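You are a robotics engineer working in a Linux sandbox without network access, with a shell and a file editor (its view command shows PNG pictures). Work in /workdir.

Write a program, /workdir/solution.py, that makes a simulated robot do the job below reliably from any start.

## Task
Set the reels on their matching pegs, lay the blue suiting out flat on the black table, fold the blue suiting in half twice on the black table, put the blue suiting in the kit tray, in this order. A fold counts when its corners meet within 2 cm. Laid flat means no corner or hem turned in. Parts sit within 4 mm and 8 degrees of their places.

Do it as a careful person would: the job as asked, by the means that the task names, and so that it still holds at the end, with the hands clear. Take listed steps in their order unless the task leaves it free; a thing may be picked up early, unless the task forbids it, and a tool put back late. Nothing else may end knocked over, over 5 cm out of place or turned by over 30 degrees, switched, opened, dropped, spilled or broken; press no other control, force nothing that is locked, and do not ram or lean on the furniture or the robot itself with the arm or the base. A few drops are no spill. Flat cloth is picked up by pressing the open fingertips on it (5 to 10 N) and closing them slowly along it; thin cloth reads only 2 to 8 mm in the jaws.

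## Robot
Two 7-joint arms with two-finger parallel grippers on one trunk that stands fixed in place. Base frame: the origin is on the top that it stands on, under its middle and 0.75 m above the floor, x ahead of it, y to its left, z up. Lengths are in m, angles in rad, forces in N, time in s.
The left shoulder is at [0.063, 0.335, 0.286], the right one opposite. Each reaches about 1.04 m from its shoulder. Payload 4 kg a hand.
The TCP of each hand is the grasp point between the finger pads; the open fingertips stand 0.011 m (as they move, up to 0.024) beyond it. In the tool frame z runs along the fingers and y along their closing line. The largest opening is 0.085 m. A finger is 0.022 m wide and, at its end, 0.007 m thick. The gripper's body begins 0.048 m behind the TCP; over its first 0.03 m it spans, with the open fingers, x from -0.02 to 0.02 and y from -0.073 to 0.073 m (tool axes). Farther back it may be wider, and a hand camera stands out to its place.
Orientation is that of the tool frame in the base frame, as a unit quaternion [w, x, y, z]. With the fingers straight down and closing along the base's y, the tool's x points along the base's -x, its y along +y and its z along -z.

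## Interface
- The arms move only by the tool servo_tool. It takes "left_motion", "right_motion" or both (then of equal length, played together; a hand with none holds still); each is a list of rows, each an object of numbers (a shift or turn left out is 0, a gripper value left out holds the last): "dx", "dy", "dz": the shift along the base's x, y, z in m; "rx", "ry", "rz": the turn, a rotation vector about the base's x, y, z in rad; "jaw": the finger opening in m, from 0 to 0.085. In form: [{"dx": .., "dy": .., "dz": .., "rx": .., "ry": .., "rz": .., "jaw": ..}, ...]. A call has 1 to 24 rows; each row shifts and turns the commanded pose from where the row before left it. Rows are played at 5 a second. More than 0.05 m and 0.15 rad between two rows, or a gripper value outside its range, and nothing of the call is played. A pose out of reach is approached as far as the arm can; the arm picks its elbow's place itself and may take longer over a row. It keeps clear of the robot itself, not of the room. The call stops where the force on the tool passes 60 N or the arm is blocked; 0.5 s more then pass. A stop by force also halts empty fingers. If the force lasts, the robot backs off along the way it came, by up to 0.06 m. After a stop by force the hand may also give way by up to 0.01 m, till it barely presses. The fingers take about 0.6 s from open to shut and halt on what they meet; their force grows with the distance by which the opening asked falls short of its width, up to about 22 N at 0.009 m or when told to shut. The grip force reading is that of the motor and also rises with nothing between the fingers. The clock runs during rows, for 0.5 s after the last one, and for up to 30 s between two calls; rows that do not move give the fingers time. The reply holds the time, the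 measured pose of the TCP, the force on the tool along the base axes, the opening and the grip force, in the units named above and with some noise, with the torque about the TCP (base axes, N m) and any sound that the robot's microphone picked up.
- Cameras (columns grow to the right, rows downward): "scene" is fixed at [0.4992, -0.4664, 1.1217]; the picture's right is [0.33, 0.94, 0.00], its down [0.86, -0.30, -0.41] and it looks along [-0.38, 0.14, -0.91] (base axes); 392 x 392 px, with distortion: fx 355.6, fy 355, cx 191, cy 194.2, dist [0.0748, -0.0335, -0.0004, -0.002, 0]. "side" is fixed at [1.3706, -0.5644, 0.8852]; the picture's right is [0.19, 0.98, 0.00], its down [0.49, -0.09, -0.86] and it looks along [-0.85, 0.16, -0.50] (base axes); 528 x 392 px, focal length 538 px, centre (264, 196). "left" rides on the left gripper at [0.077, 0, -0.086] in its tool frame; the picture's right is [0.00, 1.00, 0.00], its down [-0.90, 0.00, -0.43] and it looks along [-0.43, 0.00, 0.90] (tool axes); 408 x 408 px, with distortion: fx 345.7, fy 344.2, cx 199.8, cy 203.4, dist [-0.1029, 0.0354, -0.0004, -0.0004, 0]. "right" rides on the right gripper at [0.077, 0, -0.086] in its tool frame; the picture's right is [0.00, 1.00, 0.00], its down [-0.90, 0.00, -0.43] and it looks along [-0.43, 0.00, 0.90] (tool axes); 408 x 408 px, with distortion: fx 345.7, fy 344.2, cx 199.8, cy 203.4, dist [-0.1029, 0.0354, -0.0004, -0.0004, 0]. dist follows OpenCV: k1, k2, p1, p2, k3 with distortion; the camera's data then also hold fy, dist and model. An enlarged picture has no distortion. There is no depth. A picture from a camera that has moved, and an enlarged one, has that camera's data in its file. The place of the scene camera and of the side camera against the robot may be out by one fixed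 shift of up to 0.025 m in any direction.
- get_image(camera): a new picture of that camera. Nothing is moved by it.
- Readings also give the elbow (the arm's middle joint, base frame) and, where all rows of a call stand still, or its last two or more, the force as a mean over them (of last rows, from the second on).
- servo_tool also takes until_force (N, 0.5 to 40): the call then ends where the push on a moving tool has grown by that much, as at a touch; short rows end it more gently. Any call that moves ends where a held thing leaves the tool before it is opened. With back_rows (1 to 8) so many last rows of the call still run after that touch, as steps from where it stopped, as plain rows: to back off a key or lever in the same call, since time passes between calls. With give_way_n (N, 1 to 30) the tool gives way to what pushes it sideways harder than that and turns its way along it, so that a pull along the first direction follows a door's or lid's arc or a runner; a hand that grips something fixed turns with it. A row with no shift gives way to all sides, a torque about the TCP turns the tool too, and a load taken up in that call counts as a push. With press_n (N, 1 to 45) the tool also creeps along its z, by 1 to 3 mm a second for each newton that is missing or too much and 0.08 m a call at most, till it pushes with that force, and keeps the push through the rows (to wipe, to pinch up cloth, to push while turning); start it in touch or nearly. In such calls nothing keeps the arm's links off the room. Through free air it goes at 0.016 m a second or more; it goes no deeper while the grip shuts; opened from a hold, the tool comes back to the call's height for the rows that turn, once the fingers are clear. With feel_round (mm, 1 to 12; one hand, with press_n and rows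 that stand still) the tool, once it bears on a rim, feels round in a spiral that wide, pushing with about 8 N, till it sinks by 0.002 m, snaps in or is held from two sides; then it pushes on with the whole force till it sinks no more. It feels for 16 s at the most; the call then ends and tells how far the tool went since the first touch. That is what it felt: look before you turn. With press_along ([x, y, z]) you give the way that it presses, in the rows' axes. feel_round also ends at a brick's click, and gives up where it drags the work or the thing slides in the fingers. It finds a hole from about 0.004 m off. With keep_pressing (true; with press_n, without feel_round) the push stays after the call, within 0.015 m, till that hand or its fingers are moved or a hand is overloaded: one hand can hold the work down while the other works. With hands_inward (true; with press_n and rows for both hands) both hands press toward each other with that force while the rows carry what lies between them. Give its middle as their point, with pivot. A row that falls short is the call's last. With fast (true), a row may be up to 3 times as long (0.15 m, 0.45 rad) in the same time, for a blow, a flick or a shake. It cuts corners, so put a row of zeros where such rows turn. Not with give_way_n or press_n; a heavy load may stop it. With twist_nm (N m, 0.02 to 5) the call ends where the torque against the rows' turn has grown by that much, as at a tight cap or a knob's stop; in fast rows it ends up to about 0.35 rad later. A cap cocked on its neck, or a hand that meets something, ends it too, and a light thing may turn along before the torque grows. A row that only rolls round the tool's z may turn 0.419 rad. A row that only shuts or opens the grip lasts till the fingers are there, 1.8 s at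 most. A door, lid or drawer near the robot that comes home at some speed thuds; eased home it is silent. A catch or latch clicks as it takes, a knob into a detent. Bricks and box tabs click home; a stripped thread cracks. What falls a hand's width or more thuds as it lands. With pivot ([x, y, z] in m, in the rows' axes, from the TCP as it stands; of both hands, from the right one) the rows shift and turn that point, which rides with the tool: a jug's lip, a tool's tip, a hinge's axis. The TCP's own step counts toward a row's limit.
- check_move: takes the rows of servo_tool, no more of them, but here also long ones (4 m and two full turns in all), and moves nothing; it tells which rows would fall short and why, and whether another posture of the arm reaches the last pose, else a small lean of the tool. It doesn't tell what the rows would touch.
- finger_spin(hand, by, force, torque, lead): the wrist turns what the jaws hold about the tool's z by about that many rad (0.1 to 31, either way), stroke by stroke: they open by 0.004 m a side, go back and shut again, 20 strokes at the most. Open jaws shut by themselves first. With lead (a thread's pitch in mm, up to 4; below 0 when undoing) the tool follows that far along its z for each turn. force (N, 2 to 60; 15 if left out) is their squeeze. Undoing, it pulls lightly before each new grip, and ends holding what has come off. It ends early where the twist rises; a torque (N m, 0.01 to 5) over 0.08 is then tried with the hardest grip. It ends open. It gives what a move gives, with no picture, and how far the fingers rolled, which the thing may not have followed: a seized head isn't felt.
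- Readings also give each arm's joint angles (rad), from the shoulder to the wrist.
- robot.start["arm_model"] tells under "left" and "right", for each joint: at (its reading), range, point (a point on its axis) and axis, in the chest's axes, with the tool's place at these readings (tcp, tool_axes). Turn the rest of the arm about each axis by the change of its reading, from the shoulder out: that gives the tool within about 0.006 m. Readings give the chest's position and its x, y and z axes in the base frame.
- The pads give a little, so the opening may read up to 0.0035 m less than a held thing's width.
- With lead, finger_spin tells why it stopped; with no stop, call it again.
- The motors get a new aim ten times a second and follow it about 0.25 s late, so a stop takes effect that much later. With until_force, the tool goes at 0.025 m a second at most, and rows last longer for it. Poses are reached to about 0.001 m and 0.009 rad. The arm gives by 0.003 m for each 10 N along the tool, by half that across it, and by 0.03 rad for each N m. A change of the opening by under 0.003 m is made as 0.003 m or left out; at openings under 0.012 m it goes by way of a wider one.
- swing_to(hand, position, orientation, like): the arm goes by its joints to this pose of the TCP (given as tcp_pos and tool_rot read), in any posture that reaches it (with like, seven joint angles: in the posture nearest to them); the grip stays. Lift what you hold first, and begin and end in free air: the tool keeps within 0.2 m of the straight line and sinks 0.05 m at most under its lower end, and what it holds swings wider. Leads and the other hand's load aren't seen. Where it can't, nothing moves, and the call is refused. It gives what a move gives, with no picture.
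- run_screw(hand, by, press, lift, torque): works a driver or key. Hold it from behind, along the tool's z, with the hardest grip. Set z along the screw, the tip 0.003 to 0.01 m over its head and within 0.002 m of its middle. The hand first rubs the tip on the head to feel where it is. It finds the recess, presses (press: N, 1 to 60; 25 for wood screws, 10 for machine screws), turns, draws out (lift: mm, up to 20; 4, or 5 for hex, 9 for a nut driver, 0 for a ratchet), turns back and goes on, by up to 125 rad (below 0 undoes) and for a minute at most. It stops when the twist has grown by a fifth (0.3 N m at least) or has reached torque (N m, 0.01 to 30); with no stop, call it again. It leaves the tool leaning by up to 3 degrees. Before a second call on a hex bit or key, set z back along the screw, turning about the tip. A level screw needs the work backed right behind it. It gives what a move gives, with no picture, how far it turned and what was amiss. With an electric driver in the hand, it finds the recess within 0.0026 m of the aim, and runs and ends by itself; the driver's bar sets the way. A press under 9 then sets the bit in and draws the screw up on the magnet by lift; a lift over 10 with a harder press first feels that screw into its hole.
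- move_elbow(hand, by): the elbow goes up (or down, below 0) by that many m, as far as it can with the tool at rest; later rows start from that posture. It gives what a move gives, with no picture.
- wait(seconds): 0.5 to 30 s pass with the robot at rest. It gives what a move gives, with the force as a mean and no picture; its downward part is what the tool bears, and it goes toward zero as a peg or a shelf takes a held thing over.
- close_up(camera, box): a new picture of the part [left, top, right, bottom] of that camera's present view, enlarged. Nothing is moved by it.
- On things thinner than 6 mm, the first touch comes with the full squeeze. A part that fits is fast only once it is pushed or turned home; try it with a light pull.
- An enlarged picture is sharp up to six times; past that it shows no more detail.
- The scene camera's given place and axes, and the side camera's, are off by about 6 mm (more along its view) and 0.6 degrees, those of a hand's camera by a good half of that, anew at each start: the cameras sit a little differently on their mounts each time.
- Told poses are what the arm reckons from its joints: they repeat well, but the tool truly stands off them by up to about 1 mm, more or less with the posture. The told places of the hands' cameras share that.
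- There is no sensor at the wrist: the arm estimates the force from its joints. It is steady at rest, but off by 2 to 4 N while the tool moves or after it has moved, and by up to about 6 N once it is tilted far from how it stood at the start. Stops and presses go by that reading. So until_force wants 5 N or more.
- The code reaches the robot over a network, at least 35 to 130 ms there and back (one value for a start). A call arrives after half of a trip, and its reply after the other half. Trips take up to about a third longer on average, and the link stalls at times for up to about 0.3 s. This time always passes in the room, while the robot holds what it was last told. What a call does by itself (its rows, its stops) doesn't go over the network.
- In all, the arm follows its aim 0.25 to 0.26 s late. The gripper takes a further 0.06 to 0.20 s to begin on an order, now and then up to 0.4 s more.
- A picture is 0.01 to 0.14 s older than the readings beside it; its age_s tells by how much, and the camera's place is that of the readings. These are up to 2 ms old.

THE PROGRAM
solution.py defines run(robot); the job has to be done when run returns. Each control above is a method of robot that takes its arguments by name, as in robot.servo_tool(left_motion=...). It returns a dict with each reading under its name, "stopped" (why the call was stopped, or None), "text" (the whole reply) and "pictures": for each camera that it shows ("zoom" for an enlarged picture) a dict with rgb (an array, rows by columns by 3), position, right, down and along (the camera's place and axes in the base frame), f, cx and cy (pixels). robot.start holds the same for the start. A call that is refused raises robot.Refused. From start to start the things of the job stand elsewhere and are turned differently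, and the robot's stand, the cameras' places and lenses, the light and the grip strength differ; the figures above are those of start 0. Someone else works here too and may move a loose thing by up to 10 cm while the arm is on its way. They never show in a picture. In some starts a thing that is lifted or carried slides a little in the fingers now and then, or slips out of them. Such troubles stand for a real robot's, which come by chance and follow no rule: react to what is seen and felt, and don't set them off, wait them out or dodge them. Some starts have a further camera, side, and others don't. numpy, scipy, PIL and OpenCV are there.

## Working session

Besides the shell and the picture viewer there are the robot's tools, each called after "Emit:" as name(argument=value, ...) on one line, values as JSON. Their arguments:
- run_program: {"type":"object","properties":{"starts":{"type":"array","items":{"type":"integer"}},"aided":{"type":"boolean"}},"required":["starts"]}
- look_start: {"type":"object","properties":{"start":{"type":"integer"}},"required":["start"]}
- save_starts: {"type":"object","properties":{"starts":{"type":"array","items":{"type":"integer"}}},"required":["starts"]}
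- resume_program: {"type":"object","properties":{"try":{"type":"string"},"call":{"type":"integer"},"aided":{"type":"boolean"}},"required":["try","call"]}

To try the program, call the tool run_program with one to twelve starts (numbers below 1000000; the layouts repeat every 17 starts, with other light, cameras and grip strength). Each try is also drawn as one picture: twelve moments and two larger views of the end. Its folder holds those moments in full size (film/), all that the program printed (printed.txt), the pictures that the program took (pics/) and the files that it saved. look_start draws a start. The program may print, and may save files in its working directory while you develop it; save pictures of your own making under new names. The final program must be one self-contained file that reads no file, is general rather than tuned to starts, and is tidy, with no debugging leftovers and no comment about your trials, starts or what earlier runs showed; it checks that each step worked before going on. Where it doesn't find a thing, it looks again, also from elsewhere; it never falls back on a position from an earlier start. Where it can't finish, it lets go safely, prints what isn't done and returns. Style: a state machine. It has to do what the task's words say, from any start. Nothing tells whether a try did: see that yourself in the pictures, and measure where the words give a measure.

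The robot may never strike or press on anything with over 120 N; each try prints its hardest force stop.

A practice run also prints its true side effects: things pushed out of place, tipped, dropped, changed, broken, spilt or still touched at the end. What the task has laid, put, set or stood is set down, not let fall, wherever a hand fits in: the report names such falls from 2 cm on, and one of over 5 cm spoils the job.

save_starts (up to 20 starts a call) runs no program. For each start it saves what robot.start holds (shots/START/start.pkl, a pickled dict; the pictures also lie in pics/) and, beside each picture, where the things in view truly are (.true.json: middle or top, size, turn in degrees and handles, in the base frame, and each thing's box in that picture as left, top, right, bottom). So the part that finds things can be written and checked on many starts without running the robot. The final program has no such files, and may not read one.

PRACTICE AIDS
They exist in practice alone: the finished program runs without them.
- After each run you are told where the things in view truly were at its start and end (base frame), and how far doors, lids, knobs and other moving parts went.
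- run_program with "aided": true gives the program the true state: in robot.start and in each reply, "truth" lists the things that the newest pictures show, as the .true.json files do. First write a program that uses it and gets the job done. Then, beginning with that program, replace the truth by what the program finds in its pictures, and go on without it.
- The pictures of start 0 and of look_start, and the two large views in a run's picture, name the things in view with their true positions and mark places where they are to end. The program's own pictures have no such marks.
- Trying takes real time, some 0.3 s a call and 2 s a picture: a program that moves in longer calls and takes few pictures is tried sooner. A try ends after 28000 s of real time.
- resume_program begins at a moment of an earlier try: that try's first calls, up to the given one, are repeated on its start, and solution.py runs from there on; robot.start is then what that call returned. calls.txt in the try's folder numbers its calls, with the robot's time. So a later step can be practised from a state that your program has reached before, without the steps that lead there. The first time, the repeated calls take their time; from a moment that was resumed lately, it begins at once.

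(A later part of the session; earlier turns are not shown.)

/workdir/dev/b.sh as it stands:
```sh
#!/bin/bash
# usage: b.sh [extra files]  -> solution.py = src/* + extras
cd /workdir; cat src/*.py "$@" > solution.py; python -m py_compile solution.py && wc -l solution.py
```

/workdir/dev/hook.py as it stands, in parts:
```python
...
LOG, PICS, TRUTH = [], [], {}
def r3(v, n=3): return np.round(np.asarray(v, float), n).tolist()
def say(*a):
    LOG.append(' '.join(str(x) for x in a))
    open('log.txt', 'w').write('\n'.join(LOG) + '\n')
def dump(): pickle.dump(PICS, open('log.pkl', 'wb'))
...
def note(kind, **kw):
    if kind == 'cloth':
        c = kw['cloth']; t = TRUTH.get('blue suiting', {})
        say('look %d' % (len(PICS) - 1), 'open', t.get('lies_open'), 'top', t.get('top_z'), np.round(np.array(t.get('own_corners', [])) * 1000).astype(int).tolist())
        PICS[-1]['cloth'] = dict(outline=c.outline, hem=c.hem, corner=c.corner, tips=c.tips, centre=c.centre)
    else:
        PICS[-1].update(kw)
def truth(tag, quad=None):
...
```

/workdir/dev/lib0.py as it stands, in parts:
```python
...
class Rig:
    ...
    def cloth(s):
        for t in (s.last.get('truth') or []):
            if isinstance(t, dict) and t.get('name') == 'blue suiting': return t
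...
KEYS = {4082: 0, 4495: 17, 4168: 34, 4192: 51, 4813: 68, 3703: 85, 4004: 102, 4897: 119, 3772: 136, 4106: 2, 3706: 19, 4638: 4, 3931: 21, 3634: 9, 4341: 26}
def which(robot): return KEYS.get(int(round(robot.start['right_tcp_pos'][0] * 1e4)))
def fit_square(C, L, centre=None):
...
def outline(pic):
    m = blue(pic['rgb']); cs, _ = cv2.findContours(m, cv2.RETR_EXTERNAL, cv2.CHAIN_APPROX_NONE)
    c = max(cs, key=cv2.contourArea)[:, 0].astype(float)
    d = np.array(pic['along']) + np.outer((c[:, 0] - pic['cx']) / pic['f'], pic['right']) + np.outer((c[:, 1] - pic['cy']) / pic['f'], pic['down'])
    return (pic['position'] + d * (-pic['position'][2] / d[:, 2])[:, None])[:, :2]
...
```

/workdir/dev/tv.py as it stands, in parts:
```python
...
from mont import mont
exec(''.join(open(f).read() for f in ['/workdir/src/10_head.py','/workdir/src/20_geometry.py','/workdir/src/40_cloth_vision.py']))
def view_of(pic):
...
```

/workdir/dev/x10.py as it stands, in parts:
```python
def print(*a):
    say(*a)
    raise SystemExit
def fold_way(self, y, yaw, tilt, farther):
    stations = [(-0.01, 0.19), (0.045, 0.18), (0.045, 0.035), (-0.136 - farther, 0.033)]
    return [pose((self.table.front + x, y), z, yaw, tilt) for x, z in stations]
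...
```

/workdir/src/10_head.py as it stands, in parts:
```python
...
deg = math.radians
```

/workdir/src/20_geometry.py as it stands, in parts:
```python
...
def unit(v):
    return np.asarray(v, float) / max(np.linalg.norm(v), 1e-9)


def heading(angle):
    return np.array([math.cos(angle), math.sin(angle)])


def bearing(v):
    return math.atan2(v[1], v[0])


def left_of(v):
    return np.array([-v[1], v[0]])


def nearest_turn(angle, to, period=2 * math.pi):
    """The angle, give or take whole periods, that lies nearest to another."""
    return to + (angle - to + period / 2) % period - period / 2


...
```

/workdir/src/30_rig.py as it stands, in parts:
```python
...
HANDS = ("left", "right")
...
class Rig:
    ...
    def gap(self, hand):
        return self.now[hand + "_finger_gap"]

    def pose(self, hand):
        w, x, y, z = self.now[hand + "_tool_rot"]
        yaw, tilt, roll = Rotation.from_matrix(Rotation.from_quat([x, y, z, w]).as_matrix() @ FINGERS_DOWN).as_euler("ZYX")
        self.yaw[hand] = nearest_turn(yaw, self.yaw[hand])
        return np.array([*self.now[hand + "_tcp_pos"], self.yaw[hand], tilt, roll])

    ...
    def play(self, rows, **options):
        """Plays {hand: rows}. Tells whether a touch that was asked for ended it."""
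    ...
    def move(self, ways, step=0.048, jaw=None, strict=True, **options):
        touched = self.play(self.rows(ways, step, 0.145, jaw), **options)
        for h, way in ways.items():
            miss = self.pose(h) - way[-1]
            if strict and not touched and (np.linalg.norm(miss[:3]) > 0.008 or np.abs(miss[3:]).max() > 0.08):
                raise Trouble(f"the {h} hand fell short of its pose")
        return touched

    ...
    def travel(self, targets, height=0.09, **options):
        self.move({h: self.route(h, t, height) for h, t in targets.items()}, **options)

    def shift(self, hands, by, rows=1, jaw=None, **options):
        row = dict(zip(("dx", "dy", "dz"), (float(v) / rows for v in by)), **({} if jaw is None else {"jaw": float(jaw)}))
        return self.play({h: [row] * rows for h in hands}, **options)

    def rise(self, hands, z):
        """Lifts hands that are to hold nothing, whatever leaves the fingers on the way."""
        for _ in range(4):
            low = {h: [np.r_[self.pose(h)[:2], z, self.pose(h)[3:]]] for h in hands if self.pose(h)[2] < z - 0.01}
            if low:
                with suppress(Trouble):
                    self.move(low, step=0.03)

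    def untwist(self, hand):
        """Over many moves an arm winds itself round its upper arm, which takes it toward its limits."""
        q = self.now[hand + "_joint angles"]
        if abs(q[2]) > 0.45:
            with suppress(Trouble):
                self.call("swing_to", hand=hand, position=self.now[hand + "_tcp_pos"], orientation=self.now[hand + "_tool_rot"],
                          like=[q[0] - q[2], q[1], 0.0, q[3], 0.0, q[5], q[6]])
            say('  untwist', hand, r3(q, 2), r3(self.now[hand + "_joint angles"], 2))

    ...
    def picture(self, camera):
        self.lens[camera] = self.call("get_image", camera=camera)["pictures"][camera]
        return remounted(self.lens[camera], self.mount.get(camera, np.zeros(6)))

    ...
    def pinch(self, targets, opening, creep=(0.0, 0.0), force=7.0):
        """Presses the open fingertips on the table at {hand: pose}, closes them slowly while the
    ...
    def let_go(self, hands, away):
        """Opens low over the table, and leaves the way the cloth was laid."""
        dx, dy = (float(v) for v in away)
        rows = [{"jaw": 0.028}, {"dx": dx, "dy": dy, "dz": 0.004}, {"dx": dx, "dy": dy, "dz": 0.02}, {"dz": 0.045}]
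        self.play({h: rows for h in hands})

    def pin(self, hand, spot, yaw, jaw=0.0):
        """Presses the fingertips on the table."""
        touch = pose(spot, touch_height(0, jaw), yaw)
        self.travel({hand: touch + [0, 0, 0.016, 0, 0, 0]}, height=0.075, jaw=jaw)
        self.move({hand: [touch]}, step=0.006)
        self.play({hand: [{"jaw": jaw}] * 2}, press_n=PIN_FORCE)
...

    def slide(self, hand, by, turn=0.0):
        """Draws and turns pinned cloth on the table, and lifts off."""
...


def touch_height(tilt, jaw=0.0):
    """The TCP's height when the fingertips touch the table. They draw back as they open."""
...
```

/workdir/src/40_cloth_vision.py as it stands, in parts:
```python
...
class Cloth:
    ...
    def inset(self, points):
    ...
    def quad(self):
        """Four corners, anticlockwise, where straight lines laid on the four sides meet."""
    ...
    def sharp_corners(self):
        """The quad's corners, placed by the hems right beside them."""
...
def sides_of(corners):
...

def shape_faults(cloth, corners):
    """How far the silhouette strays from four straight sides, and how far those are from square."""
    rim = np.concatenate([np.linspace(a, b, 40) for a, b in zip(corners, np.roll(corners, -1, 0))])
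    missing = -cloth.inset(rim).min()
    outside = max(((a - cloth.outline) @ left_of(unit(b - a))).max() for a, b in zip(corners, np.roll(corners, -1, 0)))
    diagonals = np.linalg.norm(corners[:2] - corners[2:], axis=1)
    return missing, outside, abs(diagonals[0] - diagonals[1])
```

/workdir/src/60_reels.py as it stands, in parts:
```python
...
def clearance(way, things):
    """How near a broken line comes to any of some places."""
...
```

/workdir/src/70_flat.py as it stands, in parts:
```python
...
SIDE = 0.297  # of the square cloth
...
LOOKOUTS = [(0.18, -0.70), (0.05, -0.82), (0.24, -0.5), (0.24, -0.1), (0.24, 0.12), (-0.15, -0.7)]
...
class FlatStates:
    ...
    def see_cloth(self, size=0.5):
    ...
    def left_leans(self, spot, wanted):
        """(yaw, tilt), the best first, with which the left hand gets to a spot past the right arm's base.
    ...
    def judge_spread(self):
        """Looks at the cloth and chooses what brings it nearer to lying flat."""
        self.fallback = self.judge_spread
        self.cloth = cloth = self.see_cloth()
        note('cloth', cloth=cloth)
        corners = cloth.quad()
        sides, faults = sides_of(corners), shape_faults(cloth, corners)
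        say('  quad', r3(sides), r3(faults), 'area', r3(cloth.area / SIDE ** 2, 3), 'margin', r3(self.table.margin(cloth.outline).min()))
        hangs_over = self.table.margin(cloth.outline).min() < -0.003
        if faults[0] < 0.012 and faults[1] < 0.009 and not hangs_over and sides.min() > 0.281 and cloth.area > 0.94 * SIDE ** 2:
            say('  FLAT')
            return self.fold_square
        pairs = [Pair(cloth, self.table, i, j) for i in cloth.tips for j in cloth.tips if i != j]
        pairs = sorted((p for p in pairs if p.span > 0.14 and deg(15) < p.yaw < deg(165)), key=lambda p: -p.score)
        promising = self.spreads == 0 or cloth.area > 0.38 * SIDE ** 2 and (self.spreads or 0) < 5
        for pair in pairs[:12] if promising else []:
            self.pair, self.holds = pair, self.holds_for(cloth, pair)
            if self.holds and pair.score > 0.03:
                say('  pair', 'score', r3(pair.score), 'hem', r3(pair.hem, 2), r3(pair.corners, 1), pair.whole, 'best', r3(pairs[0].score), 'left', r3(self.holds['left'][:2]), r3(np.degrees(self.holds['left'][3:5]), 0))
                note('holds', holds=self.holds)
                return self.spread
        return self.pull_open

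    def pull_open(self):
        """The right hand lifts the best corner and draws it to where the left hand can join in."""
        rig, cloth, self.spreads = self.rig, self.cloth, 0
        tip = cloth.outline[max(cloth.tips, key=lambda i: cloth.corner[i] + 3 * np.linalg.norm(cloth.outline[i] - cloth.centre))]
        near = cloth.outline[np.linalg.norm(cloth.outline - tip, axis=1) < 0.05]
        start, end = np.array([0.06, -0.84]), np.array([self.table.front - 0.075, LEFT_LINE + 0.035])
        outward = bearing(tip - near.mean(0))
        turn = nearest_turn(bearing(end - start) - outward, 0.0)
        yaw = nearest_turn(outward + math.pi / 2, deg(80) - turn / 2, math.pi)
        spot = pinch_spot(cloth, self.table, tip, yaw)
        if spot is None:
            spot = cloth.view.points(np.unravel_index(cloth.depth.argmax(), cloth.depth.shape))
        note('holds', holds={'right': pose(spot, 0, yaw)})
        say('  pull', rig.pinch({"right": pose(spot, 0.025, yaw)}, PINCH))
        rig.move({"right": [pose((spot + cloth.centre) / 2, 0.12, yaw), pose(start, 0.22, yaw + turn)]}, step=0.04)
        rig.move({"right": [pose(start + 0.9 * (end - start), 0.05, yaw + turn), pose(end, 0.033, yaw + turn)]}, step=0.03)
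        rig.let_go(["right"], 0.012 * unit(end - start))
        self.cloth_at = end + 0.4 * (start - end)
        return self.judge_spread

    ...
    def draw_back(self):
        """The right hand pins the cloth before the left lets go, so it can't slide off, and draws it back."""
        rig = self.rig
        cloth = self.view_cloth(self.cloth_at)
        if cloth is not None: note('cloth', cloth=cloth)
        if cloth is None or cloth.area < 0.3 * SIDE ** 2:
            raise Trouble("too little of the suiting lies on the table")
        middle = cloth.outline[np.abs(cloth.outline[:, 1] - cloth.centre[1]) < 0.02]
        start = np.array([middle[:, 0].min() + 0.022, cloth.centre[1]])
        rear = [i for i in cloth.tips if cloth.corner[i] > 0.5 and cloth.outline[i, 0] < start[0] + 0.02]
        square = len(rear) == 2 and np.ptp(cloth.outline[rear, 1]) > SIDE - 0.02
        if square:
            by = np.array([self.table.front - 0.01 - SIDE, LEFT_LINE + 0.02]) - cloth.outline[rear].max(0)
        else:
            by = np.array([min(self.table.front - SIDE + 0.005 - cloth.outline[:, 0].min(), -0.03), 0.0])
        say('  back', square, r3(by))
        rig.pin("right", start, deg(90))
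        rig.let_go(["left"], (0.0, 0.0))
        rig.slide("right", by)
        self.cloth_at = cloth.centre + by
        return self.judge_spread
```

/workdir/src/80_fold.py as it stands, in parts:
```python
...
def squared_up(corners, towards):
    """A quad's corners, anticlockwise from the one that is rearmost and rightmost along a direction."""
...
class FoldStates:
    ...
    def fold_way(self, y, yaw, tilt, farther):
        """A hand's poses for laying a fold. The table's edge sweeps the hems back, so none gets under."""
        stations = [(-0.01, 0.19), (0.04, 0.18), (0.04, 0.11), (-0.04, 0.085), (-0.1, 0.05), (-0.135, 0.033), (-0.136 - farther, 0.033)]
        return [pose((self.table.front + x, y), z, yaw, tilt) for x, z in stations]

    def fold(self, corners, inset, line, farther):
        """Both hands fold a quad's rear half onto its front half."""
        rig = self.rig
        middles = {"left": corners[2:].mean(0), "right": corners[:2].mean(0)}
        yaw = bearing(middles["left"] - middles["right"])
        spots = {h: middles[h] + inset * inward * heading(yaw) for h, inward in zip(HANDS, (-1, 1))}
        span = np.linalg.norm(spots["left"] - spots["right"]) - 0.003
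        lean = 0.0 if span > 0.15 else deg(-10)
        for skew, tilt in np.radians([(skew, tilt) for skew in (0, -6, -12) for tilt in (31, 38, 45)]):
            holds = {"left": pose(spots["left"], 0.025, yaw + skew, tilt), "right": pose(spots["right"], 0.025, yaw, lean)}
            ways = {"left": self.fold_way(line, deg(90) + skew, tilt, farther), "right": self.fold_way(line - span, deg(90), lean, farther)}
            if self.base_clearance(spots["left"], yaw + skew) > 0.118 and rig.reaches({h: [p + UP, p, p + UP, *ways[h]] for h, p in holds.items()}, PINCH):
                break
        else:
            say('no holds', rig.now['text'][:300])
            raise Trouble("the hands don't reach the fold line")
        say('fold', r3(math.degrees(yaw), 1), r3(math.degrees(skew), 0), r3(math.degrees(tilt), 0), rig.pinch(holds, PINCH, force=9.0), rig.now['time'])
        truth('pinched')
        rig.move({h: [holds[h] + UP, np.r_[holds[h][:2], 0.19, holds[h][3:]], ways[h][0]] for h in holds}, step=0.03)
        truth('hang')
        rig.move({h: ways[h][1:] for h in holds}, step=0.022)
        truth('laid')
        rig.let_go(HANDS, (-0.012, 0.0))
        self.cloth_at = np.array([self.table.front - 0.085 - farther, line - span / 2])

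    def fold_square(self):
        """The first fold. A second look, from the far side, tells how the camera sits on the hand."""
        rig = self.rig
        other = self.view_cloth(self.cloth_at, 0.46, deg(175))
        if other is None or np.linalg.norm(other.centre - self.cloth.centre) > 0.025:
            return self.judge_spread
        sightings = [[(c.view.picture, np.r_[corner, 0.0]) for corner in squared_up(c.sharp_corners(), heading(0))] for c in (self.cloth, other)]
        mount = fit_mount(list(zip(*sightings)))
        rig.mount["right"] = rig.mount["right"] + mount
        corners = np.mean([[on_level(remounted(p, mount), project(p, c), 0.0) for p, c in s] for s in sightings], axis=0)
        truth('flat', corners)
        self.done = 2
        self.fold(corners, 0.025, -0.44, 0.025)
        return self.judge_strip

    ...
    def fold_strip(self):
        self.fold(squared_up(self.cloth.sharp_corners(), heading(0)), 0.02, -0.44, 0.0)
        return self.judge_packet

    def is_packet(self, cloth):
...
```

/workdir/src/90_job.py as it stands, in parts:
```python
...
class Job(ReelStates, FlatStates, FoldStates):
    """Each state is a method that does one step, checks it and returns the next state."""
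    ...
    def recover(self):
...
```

View /workdir/view/a.png

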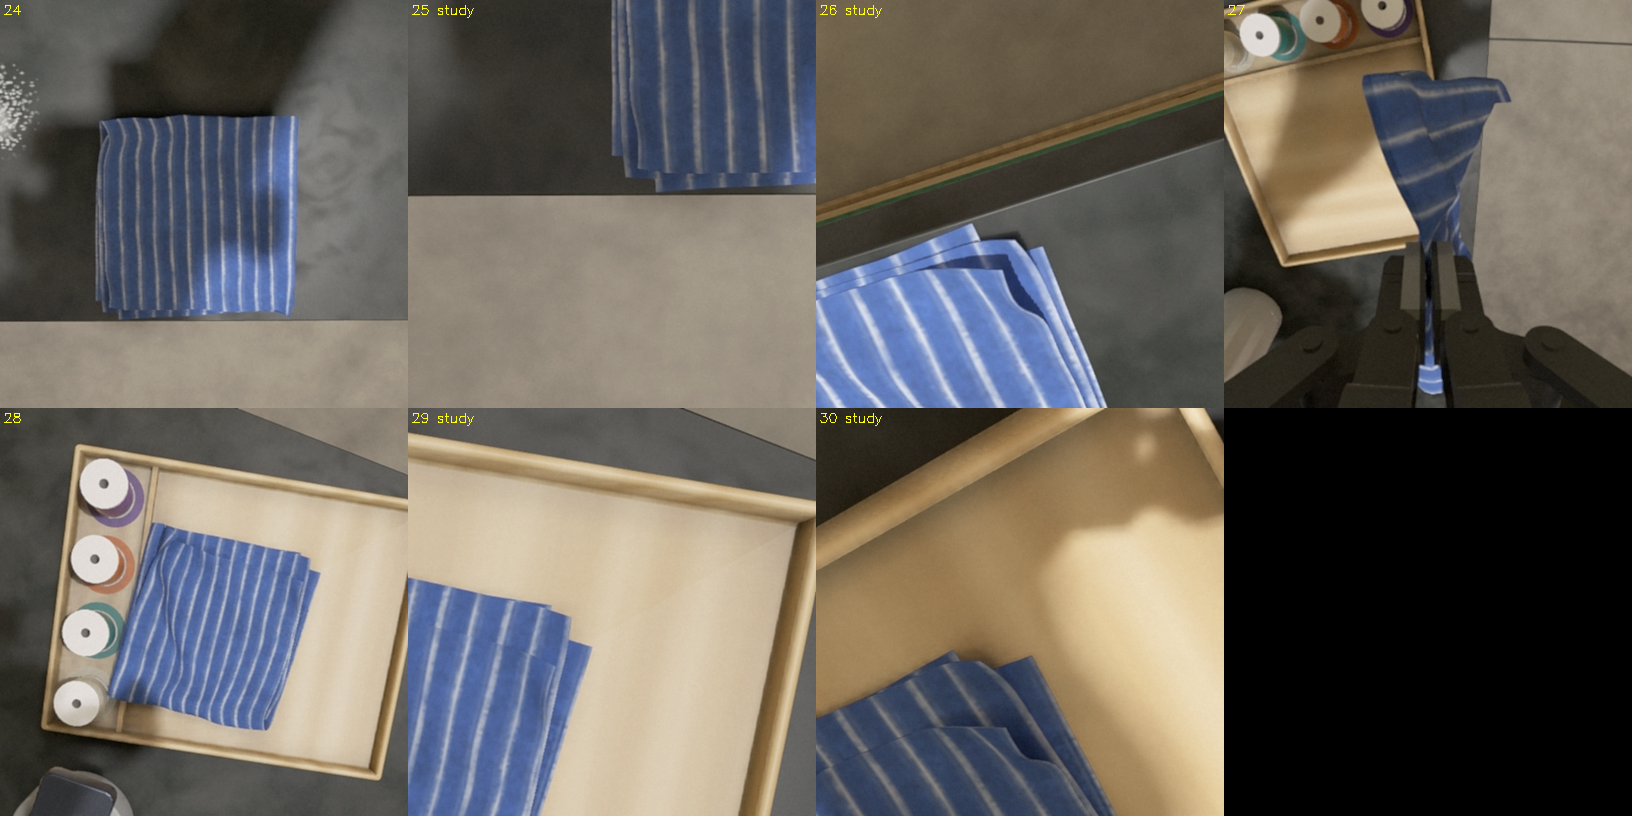

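```bash
cd /workdir
python - <<'E'
s=open('src/30_rig.py').read()
s=s.replace("if abs(q[2]) > 0.45:","if abs(q[2]) > 1.3 or abs(math.sin(q[1]) * math.sin(q[2])) > 0.35:")
open('src/30_rig.py','w').write(s)

s=open('src/80_fold.py').read()
s=s.replace("stations = [(-0.01, 0.19), (0.04, 0.18), (0.04, 0.11), (-0.04, 0.085), (-0.1, 0.05), (-0.135, 0.033), (-0.136 - farther, 0.033)]","stations = [(-0.01, 0.19), (0.045, 0.18), (0.045, 0.035), (-0.136 - farther, 0.033)]")
s=s.replace("lean = 0.0 if span > 0.15 else deg(-10)","lean = self.lean(span)")
s=s.replace("    def fold_square(self):","    def lean(self, span):\n        return 0.0 if span > 0.15 else deg(-10)\n\n    def fold_square(self):")
s=s.replace("0.02, -0.44, 0.0)","0.02, -0.44, 0.03)")
open('src/80_fold.py','w').write(s)

s=open('src/40_cloth_vision.py').read()
s=s.replace('''def shape_faults(cloth, corners):
    """How far the silhouette strays from four straight sides, and how far those are from square."""
    rim = np.concatenate([np.linspace(a, b, 40) for a, b in zip(corners, np.roll(corners, -1, 0))])
    missing = -cloth.inset(rim).min()
''','''def rim_of(corners):
    return np.concatenate([np.linspace(a, b, 40) for a, b in zip(corners, np.roll(corners, -1, 0))])


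def shape_faults(cloth, corners):
    """How far the silhouette strays from four straight sides, and how far those are from square."""
    missing = -cloth.inset(rim_of(corners)).min()
''')
open('src/40_cloth_vision.py','w').write(s)

s=open('src/70_flat.py').read()
s=s.replace('''        pairs = sorted((p for p in pairs''','''        if self.pair and self.pair.whole and cloth.area > 0.85 * SIDE ** 2:  # a fault that hanging leaves has to be stretched out
            fault = min(rim_of(corners), key=cloth.inset)
            for pair in (p for p in pairs if clearance(p.tips, [fault]) < 0.05):
                pair.score, pair.whole = pair.score + 0.25, False
        pairs = sorted((p for p in pairs''')
s=s.replace("key=cloth.inset)","key=lambda point: cloth.inset([point])[0])")
s=s.replace("rig, cloth, self.spreads = self.rig, self.cloth, 0","rig, cloth, self.spreads, self.pair = self.rig, self.cloth, 0, None")
s=s.replace('''        rig.pin("right", start, deg(90))
        rig.let_go(["left"], (0.0, 0.0))
        rig.slide("right", by)
''','''        rig.pin("right", start, 0.0, 0.07)
        rig.shift(HANDS, [0.035, 0, 0], rows=3)
        rig.let_go(["left"], (0.0, 0.0))
        rig.slide("right", by - [0.035, 0])
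''')
s=s.replace("middle = cloth.outline[np.abs(cloth.outline[:, 1] - cloth.centre[1]) < 0.02]\n        start = np.array([middle[:, 0].min() + 0.022, cloth.centre[1]])",
 "rear_x = max(cloth.outline[np.abs(cloth.outline[:, 1] - cloth.centre[1] - side) < 0.005, 0].min(initial=cloth.centre[0]) for side in (-0.035, 0.035))\n        start = np.array([rear_x + 0.024, cloth.centre[1]])")
open('src/70_flat.py','w').write(s)
E
cat > dev/x11.py <<'E'
def TC(): return np.array(TRUTH['blue suiting']['own_corners'])
def spreadmax():
    C = TC(); return np.linalg.norm(C[:, None] - C[None], axis=-1).max()
def strip_err():
    C = TC()[truth.order]; return max(np.linalg.norm(C[0] - C[1]), np.linalg.norm(C[2] - C[3]))
def frame(job):
    job.cloth = cloth = job.see_cloth(0.32); note('cloth', cloth=cloth); job.is_packet(cloth)
    q = cloth.quad(); c = TC()[:, :2].mean(0)
    k = int(np.argmin(np.linalg.norm(q - c, axis=1))); q = np.roll(q, 1 - k, 0)   # q[1] = open corner
    return q, c
def vjog(job, q, c, end=0.045):
    rig = job.rig; out = unit(q[1] - q[3]); yaw = nearest_turn(bearing(out), deg(135), math.pi)
    rig.pin('right', c - 0.019 * out, yaw, 0.085)
    J = np.linspace(0.085, end, 2 + int((0.085 - end) / 0.005))
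    rig.play({'right': [{'jaw': float(b), 'dz': float(touch_height(0, b) - touch_height(0, a)), 'rz': 0.001 * (-1) ** k} for k, (a, b) in enumerate(zip(J, J[1:]))] + [{'rz': 0.001}] * 2}, press_n=6)
    truth('v-in'); say('  gap', rig.gap('right'))
    if end > 0:
        rig.play({'right': [{'jaw': 0.075}, {'dz': 0.01}, {'dz': 0.04}]}); truth('V')
    return out, yaw
def sjog(job, q, c, pinned):
    rig = job.rig
    ex, ey = unit(q[1] - q[0] + q[2] - q[3]), unit(q[1] - q[2] + q[0] - q[3])
    if pinned:
        spot = q[3] + 0.02 * (ex + ey); yaw, tilt = job.left_leans(spot, deg(80))[2]
        p = pose(spot, touch_height(tilt) + 0.002, yaw, max(tilt, deg(35)))
        rig.travel({'left': p + [0, 0, 0.02, 0, 0, 0]}, height=0.075, jaw=0.0); rig.move({'left': [p]}, step=0.006)
        rig.play({'left': [{'jaw': 0.0}] * 2}, press_n=6, press_along=[0, 0, -1])
    for name, n, t in (('Y', ey, ex), ('X', ex, ey)):
        c = TC()[:, :2].mean(0)
        rig.pin('right', c - 0.022 * t + 0.029 * n, nearest_turn(bearing(n) + math.pi / 2, deg(50), math.pi))
        rig.play({'right': [{'dx': float(-0.004 * n[0]), 'dy': float(-0.004 * n[1])}] * 8}, press_n=5)
        truth(name + '-in')
        rig.play({'right': [{'dx': float(0.01 * n[0]), 'dy': float(0.01 * n[1]), 'dz': 0.002}, {'dz': 0.04}]}); truth(name + ('pin' if pinned else ''))
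    if pinned: rig.rise(['left'], 0.1); truth('unpinned')
def edge_transfer(job, q, c):
    rig = job.rig; out = -left_of(unit(q[0] - q[3]))
    hold = pose((q[0] + q[3]) / 2 - 0.009 * out, 0.025, nearest_turn(bearing(out) + math.pi / 2, deg(90)))
    say('edge grip', rig.pinch({"right": hold}, 0.042, -0.021 * out)); truth('pinched')
    rig.move({"right": [hold + [*(-0.05 * out), 0.06, 0, 0, 0], hold + [*(-0.09 * out), 0.19, 0, 0, 0]]}, step=0.025); truth('hang')
    rig.move({'right': job.fold_way(-0.53, deg(90), 0.0, 0.035)}, step=0.022); truth('laid')
    rig.let_go(['right'], (-0.008, 0)); job.cloth_at = np.array([0.26, -0.53])
def corner_transfer(job, q, c):
    rig = job.rig
    out, yaw = vjog(job, q, c, 0.0)
    rig.shift(['right'], [0, 0, 0.014], rows=2); say('corner grip', rig.gap('right')); truth('pinched')
    p = rig.pose('right')
    rig.move({'right': [p + [*(-0.04 * out), 0.07, 0, 0, 0], p + [*(-0.1 * out), 0.2, 0, 0, 0]]}, step=0.025); truth('hang')
    rig.picture('left')
    s = np.array([0.17, -0.57])
    rig.move({'right': [pose(s + d * out, z, yaw) for d, z in [(0, 0.23), (0.01, 0.2), (0.05, 0.165), (0.2, 0.035)]]}, step=0.018); truth('laid')
    rig.play({'right': [{'jaw': 0.03}, {'jaw': 0.05}, {'dz': 0.02}, {'dz': 0.04}]}); truth('released')
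    job.cloth_at = s + 0.12 * out
def experiments(self):
    job = self; odd = job.odd
    job.done = 3
    q, c = frame(job)
    if spreadmax() > 0.06: raise SystemExit
    steps = ['V', 'S', 'E', 'P', 'C'] if job.second else ['S', 'V', 'E', 'V', 'C']
    for s in steps:
        say('== step', s)
        try: {'V': lambda: vjog(job, q, c), 'S': lambda: sjog(job, q, c, False), 'P': lambda: sjog(job, q, c, True), 'E': lambda: edge_transfer(job, q, c), 'C': lambda: corner_transfer(job, q, c)}[s]()
        except Trouble as t: say('trouble', t); job.recover()
        q, c = frame(job)
    raise SystemExit
def rehang(job):
    rig = job.rig; q = squared_up(job.cloth.sharp_corners(), heading(0)); along = unit(q[3] - q[0]); yaw = bearing(along); out = left_of(along)
    lean = job.lean(0.3)
    holds = {'left': pose(q[3] - 0.025 * along - 0.009 * out, 0.025, yaw, deg(31)), 'right': pose(q[0] + 0.025 * along - 0.009 * out, 0.025, yaw, lean)}
    span = np.linalg.norm(q[3] - q[0]) - 0.053
    say('rehang', rig.pinch(holds, 0.042, -0.021 * out)); truth('pinched')
    ways = {'left': job.fold_way(-0.44, deg(90), deg(31), 0.025), 'right': job.fold_way(-0.44 - span, deg(90), lean, 0.025)}
    rig.move({h: [holds[h] + [0.05, 0, 0.06, 0, 0, 0], ways[h][0]] for h in HANDS}, step=0.03); truth('hang')
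    rig.move({h: ways[h][1:] for h in HANDS}, step=0.022); truth('laid')
    rig.let_go(HANDS, (-0.012, 0.0))
def run(robot):
    global TIME_LIMIT, LOOKOUTS
    TIME_LIMIT = 380; LOOKOUTS = LOOKOUTS[:2]
    job = Job(robot); job.fallback = job.judge_spread
    h = int(abs(robot.start['right_tcp_pos'][0] * 7919 + robot.start['left_tcp_pos'][1] * 104729) * 10)
    job.odd, job.second = h % 2, (h // 2) % 2
    say('variant lean', job.odd, 'order', job.second)
    Job.lean = lambda self, span: deg(-25) if self.odd else (0.0 if span > 0.15 else deg(-10))
    Job.judge_packet = experiments
    js = Job.judge_strip
    def judge_strip(self):
        nxt = js(self); s = sides_of(squared_up(self.cloth.quad(), heading(0)))
        say('  verdict', nxt.__name__, 'true', r3(strip_err()))
        if s[0] < s[1] and strip_err() > 0.013 and self.visits['rehang'] < 2:
            self.visits['rehang'] += 1; rehang(self); return self.judge_strip
        if strip_err() > 0.03: raise SystemExit
        return self.turn_strip if s[0] < s[1] else self.fold_strip
    Job.judge_strip = judge_strip
    try: job.run()
    except SystemExit: pass
    finally:
        say(dict(job.visits), job.rig.now['time'])
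        dump()
E
dev/b.sh dev/hook.py dev/x11.py; python - <<'E'
import pickle
for s in range(17):
    try: S=pickle.load(open(f'/workdir/shots/{s}/start.pkl','rb'))
    except Exception as e: print(s,'none'); continue
    h=int(abs(S['right_tcp_pos'][0]*7919+S['left_tcp_pos'][1]*104729)*10); print(s,h%2,(h//2)%2,end=' | ')
E
```

```text
1443 solution.py
0 1 0 | 1 1 0 | 2 0 0 | 3 0 1 | 4 0 0 | 5 1 1 | 6 0 0 | 7 1 1 | 8 0 0 | 9 0 1 | 10 1 1 | 11 0 0 | 12 0 1 | 13 0 0 | 14 0 1 | 15 0 1 | 16 1 1 | 
```

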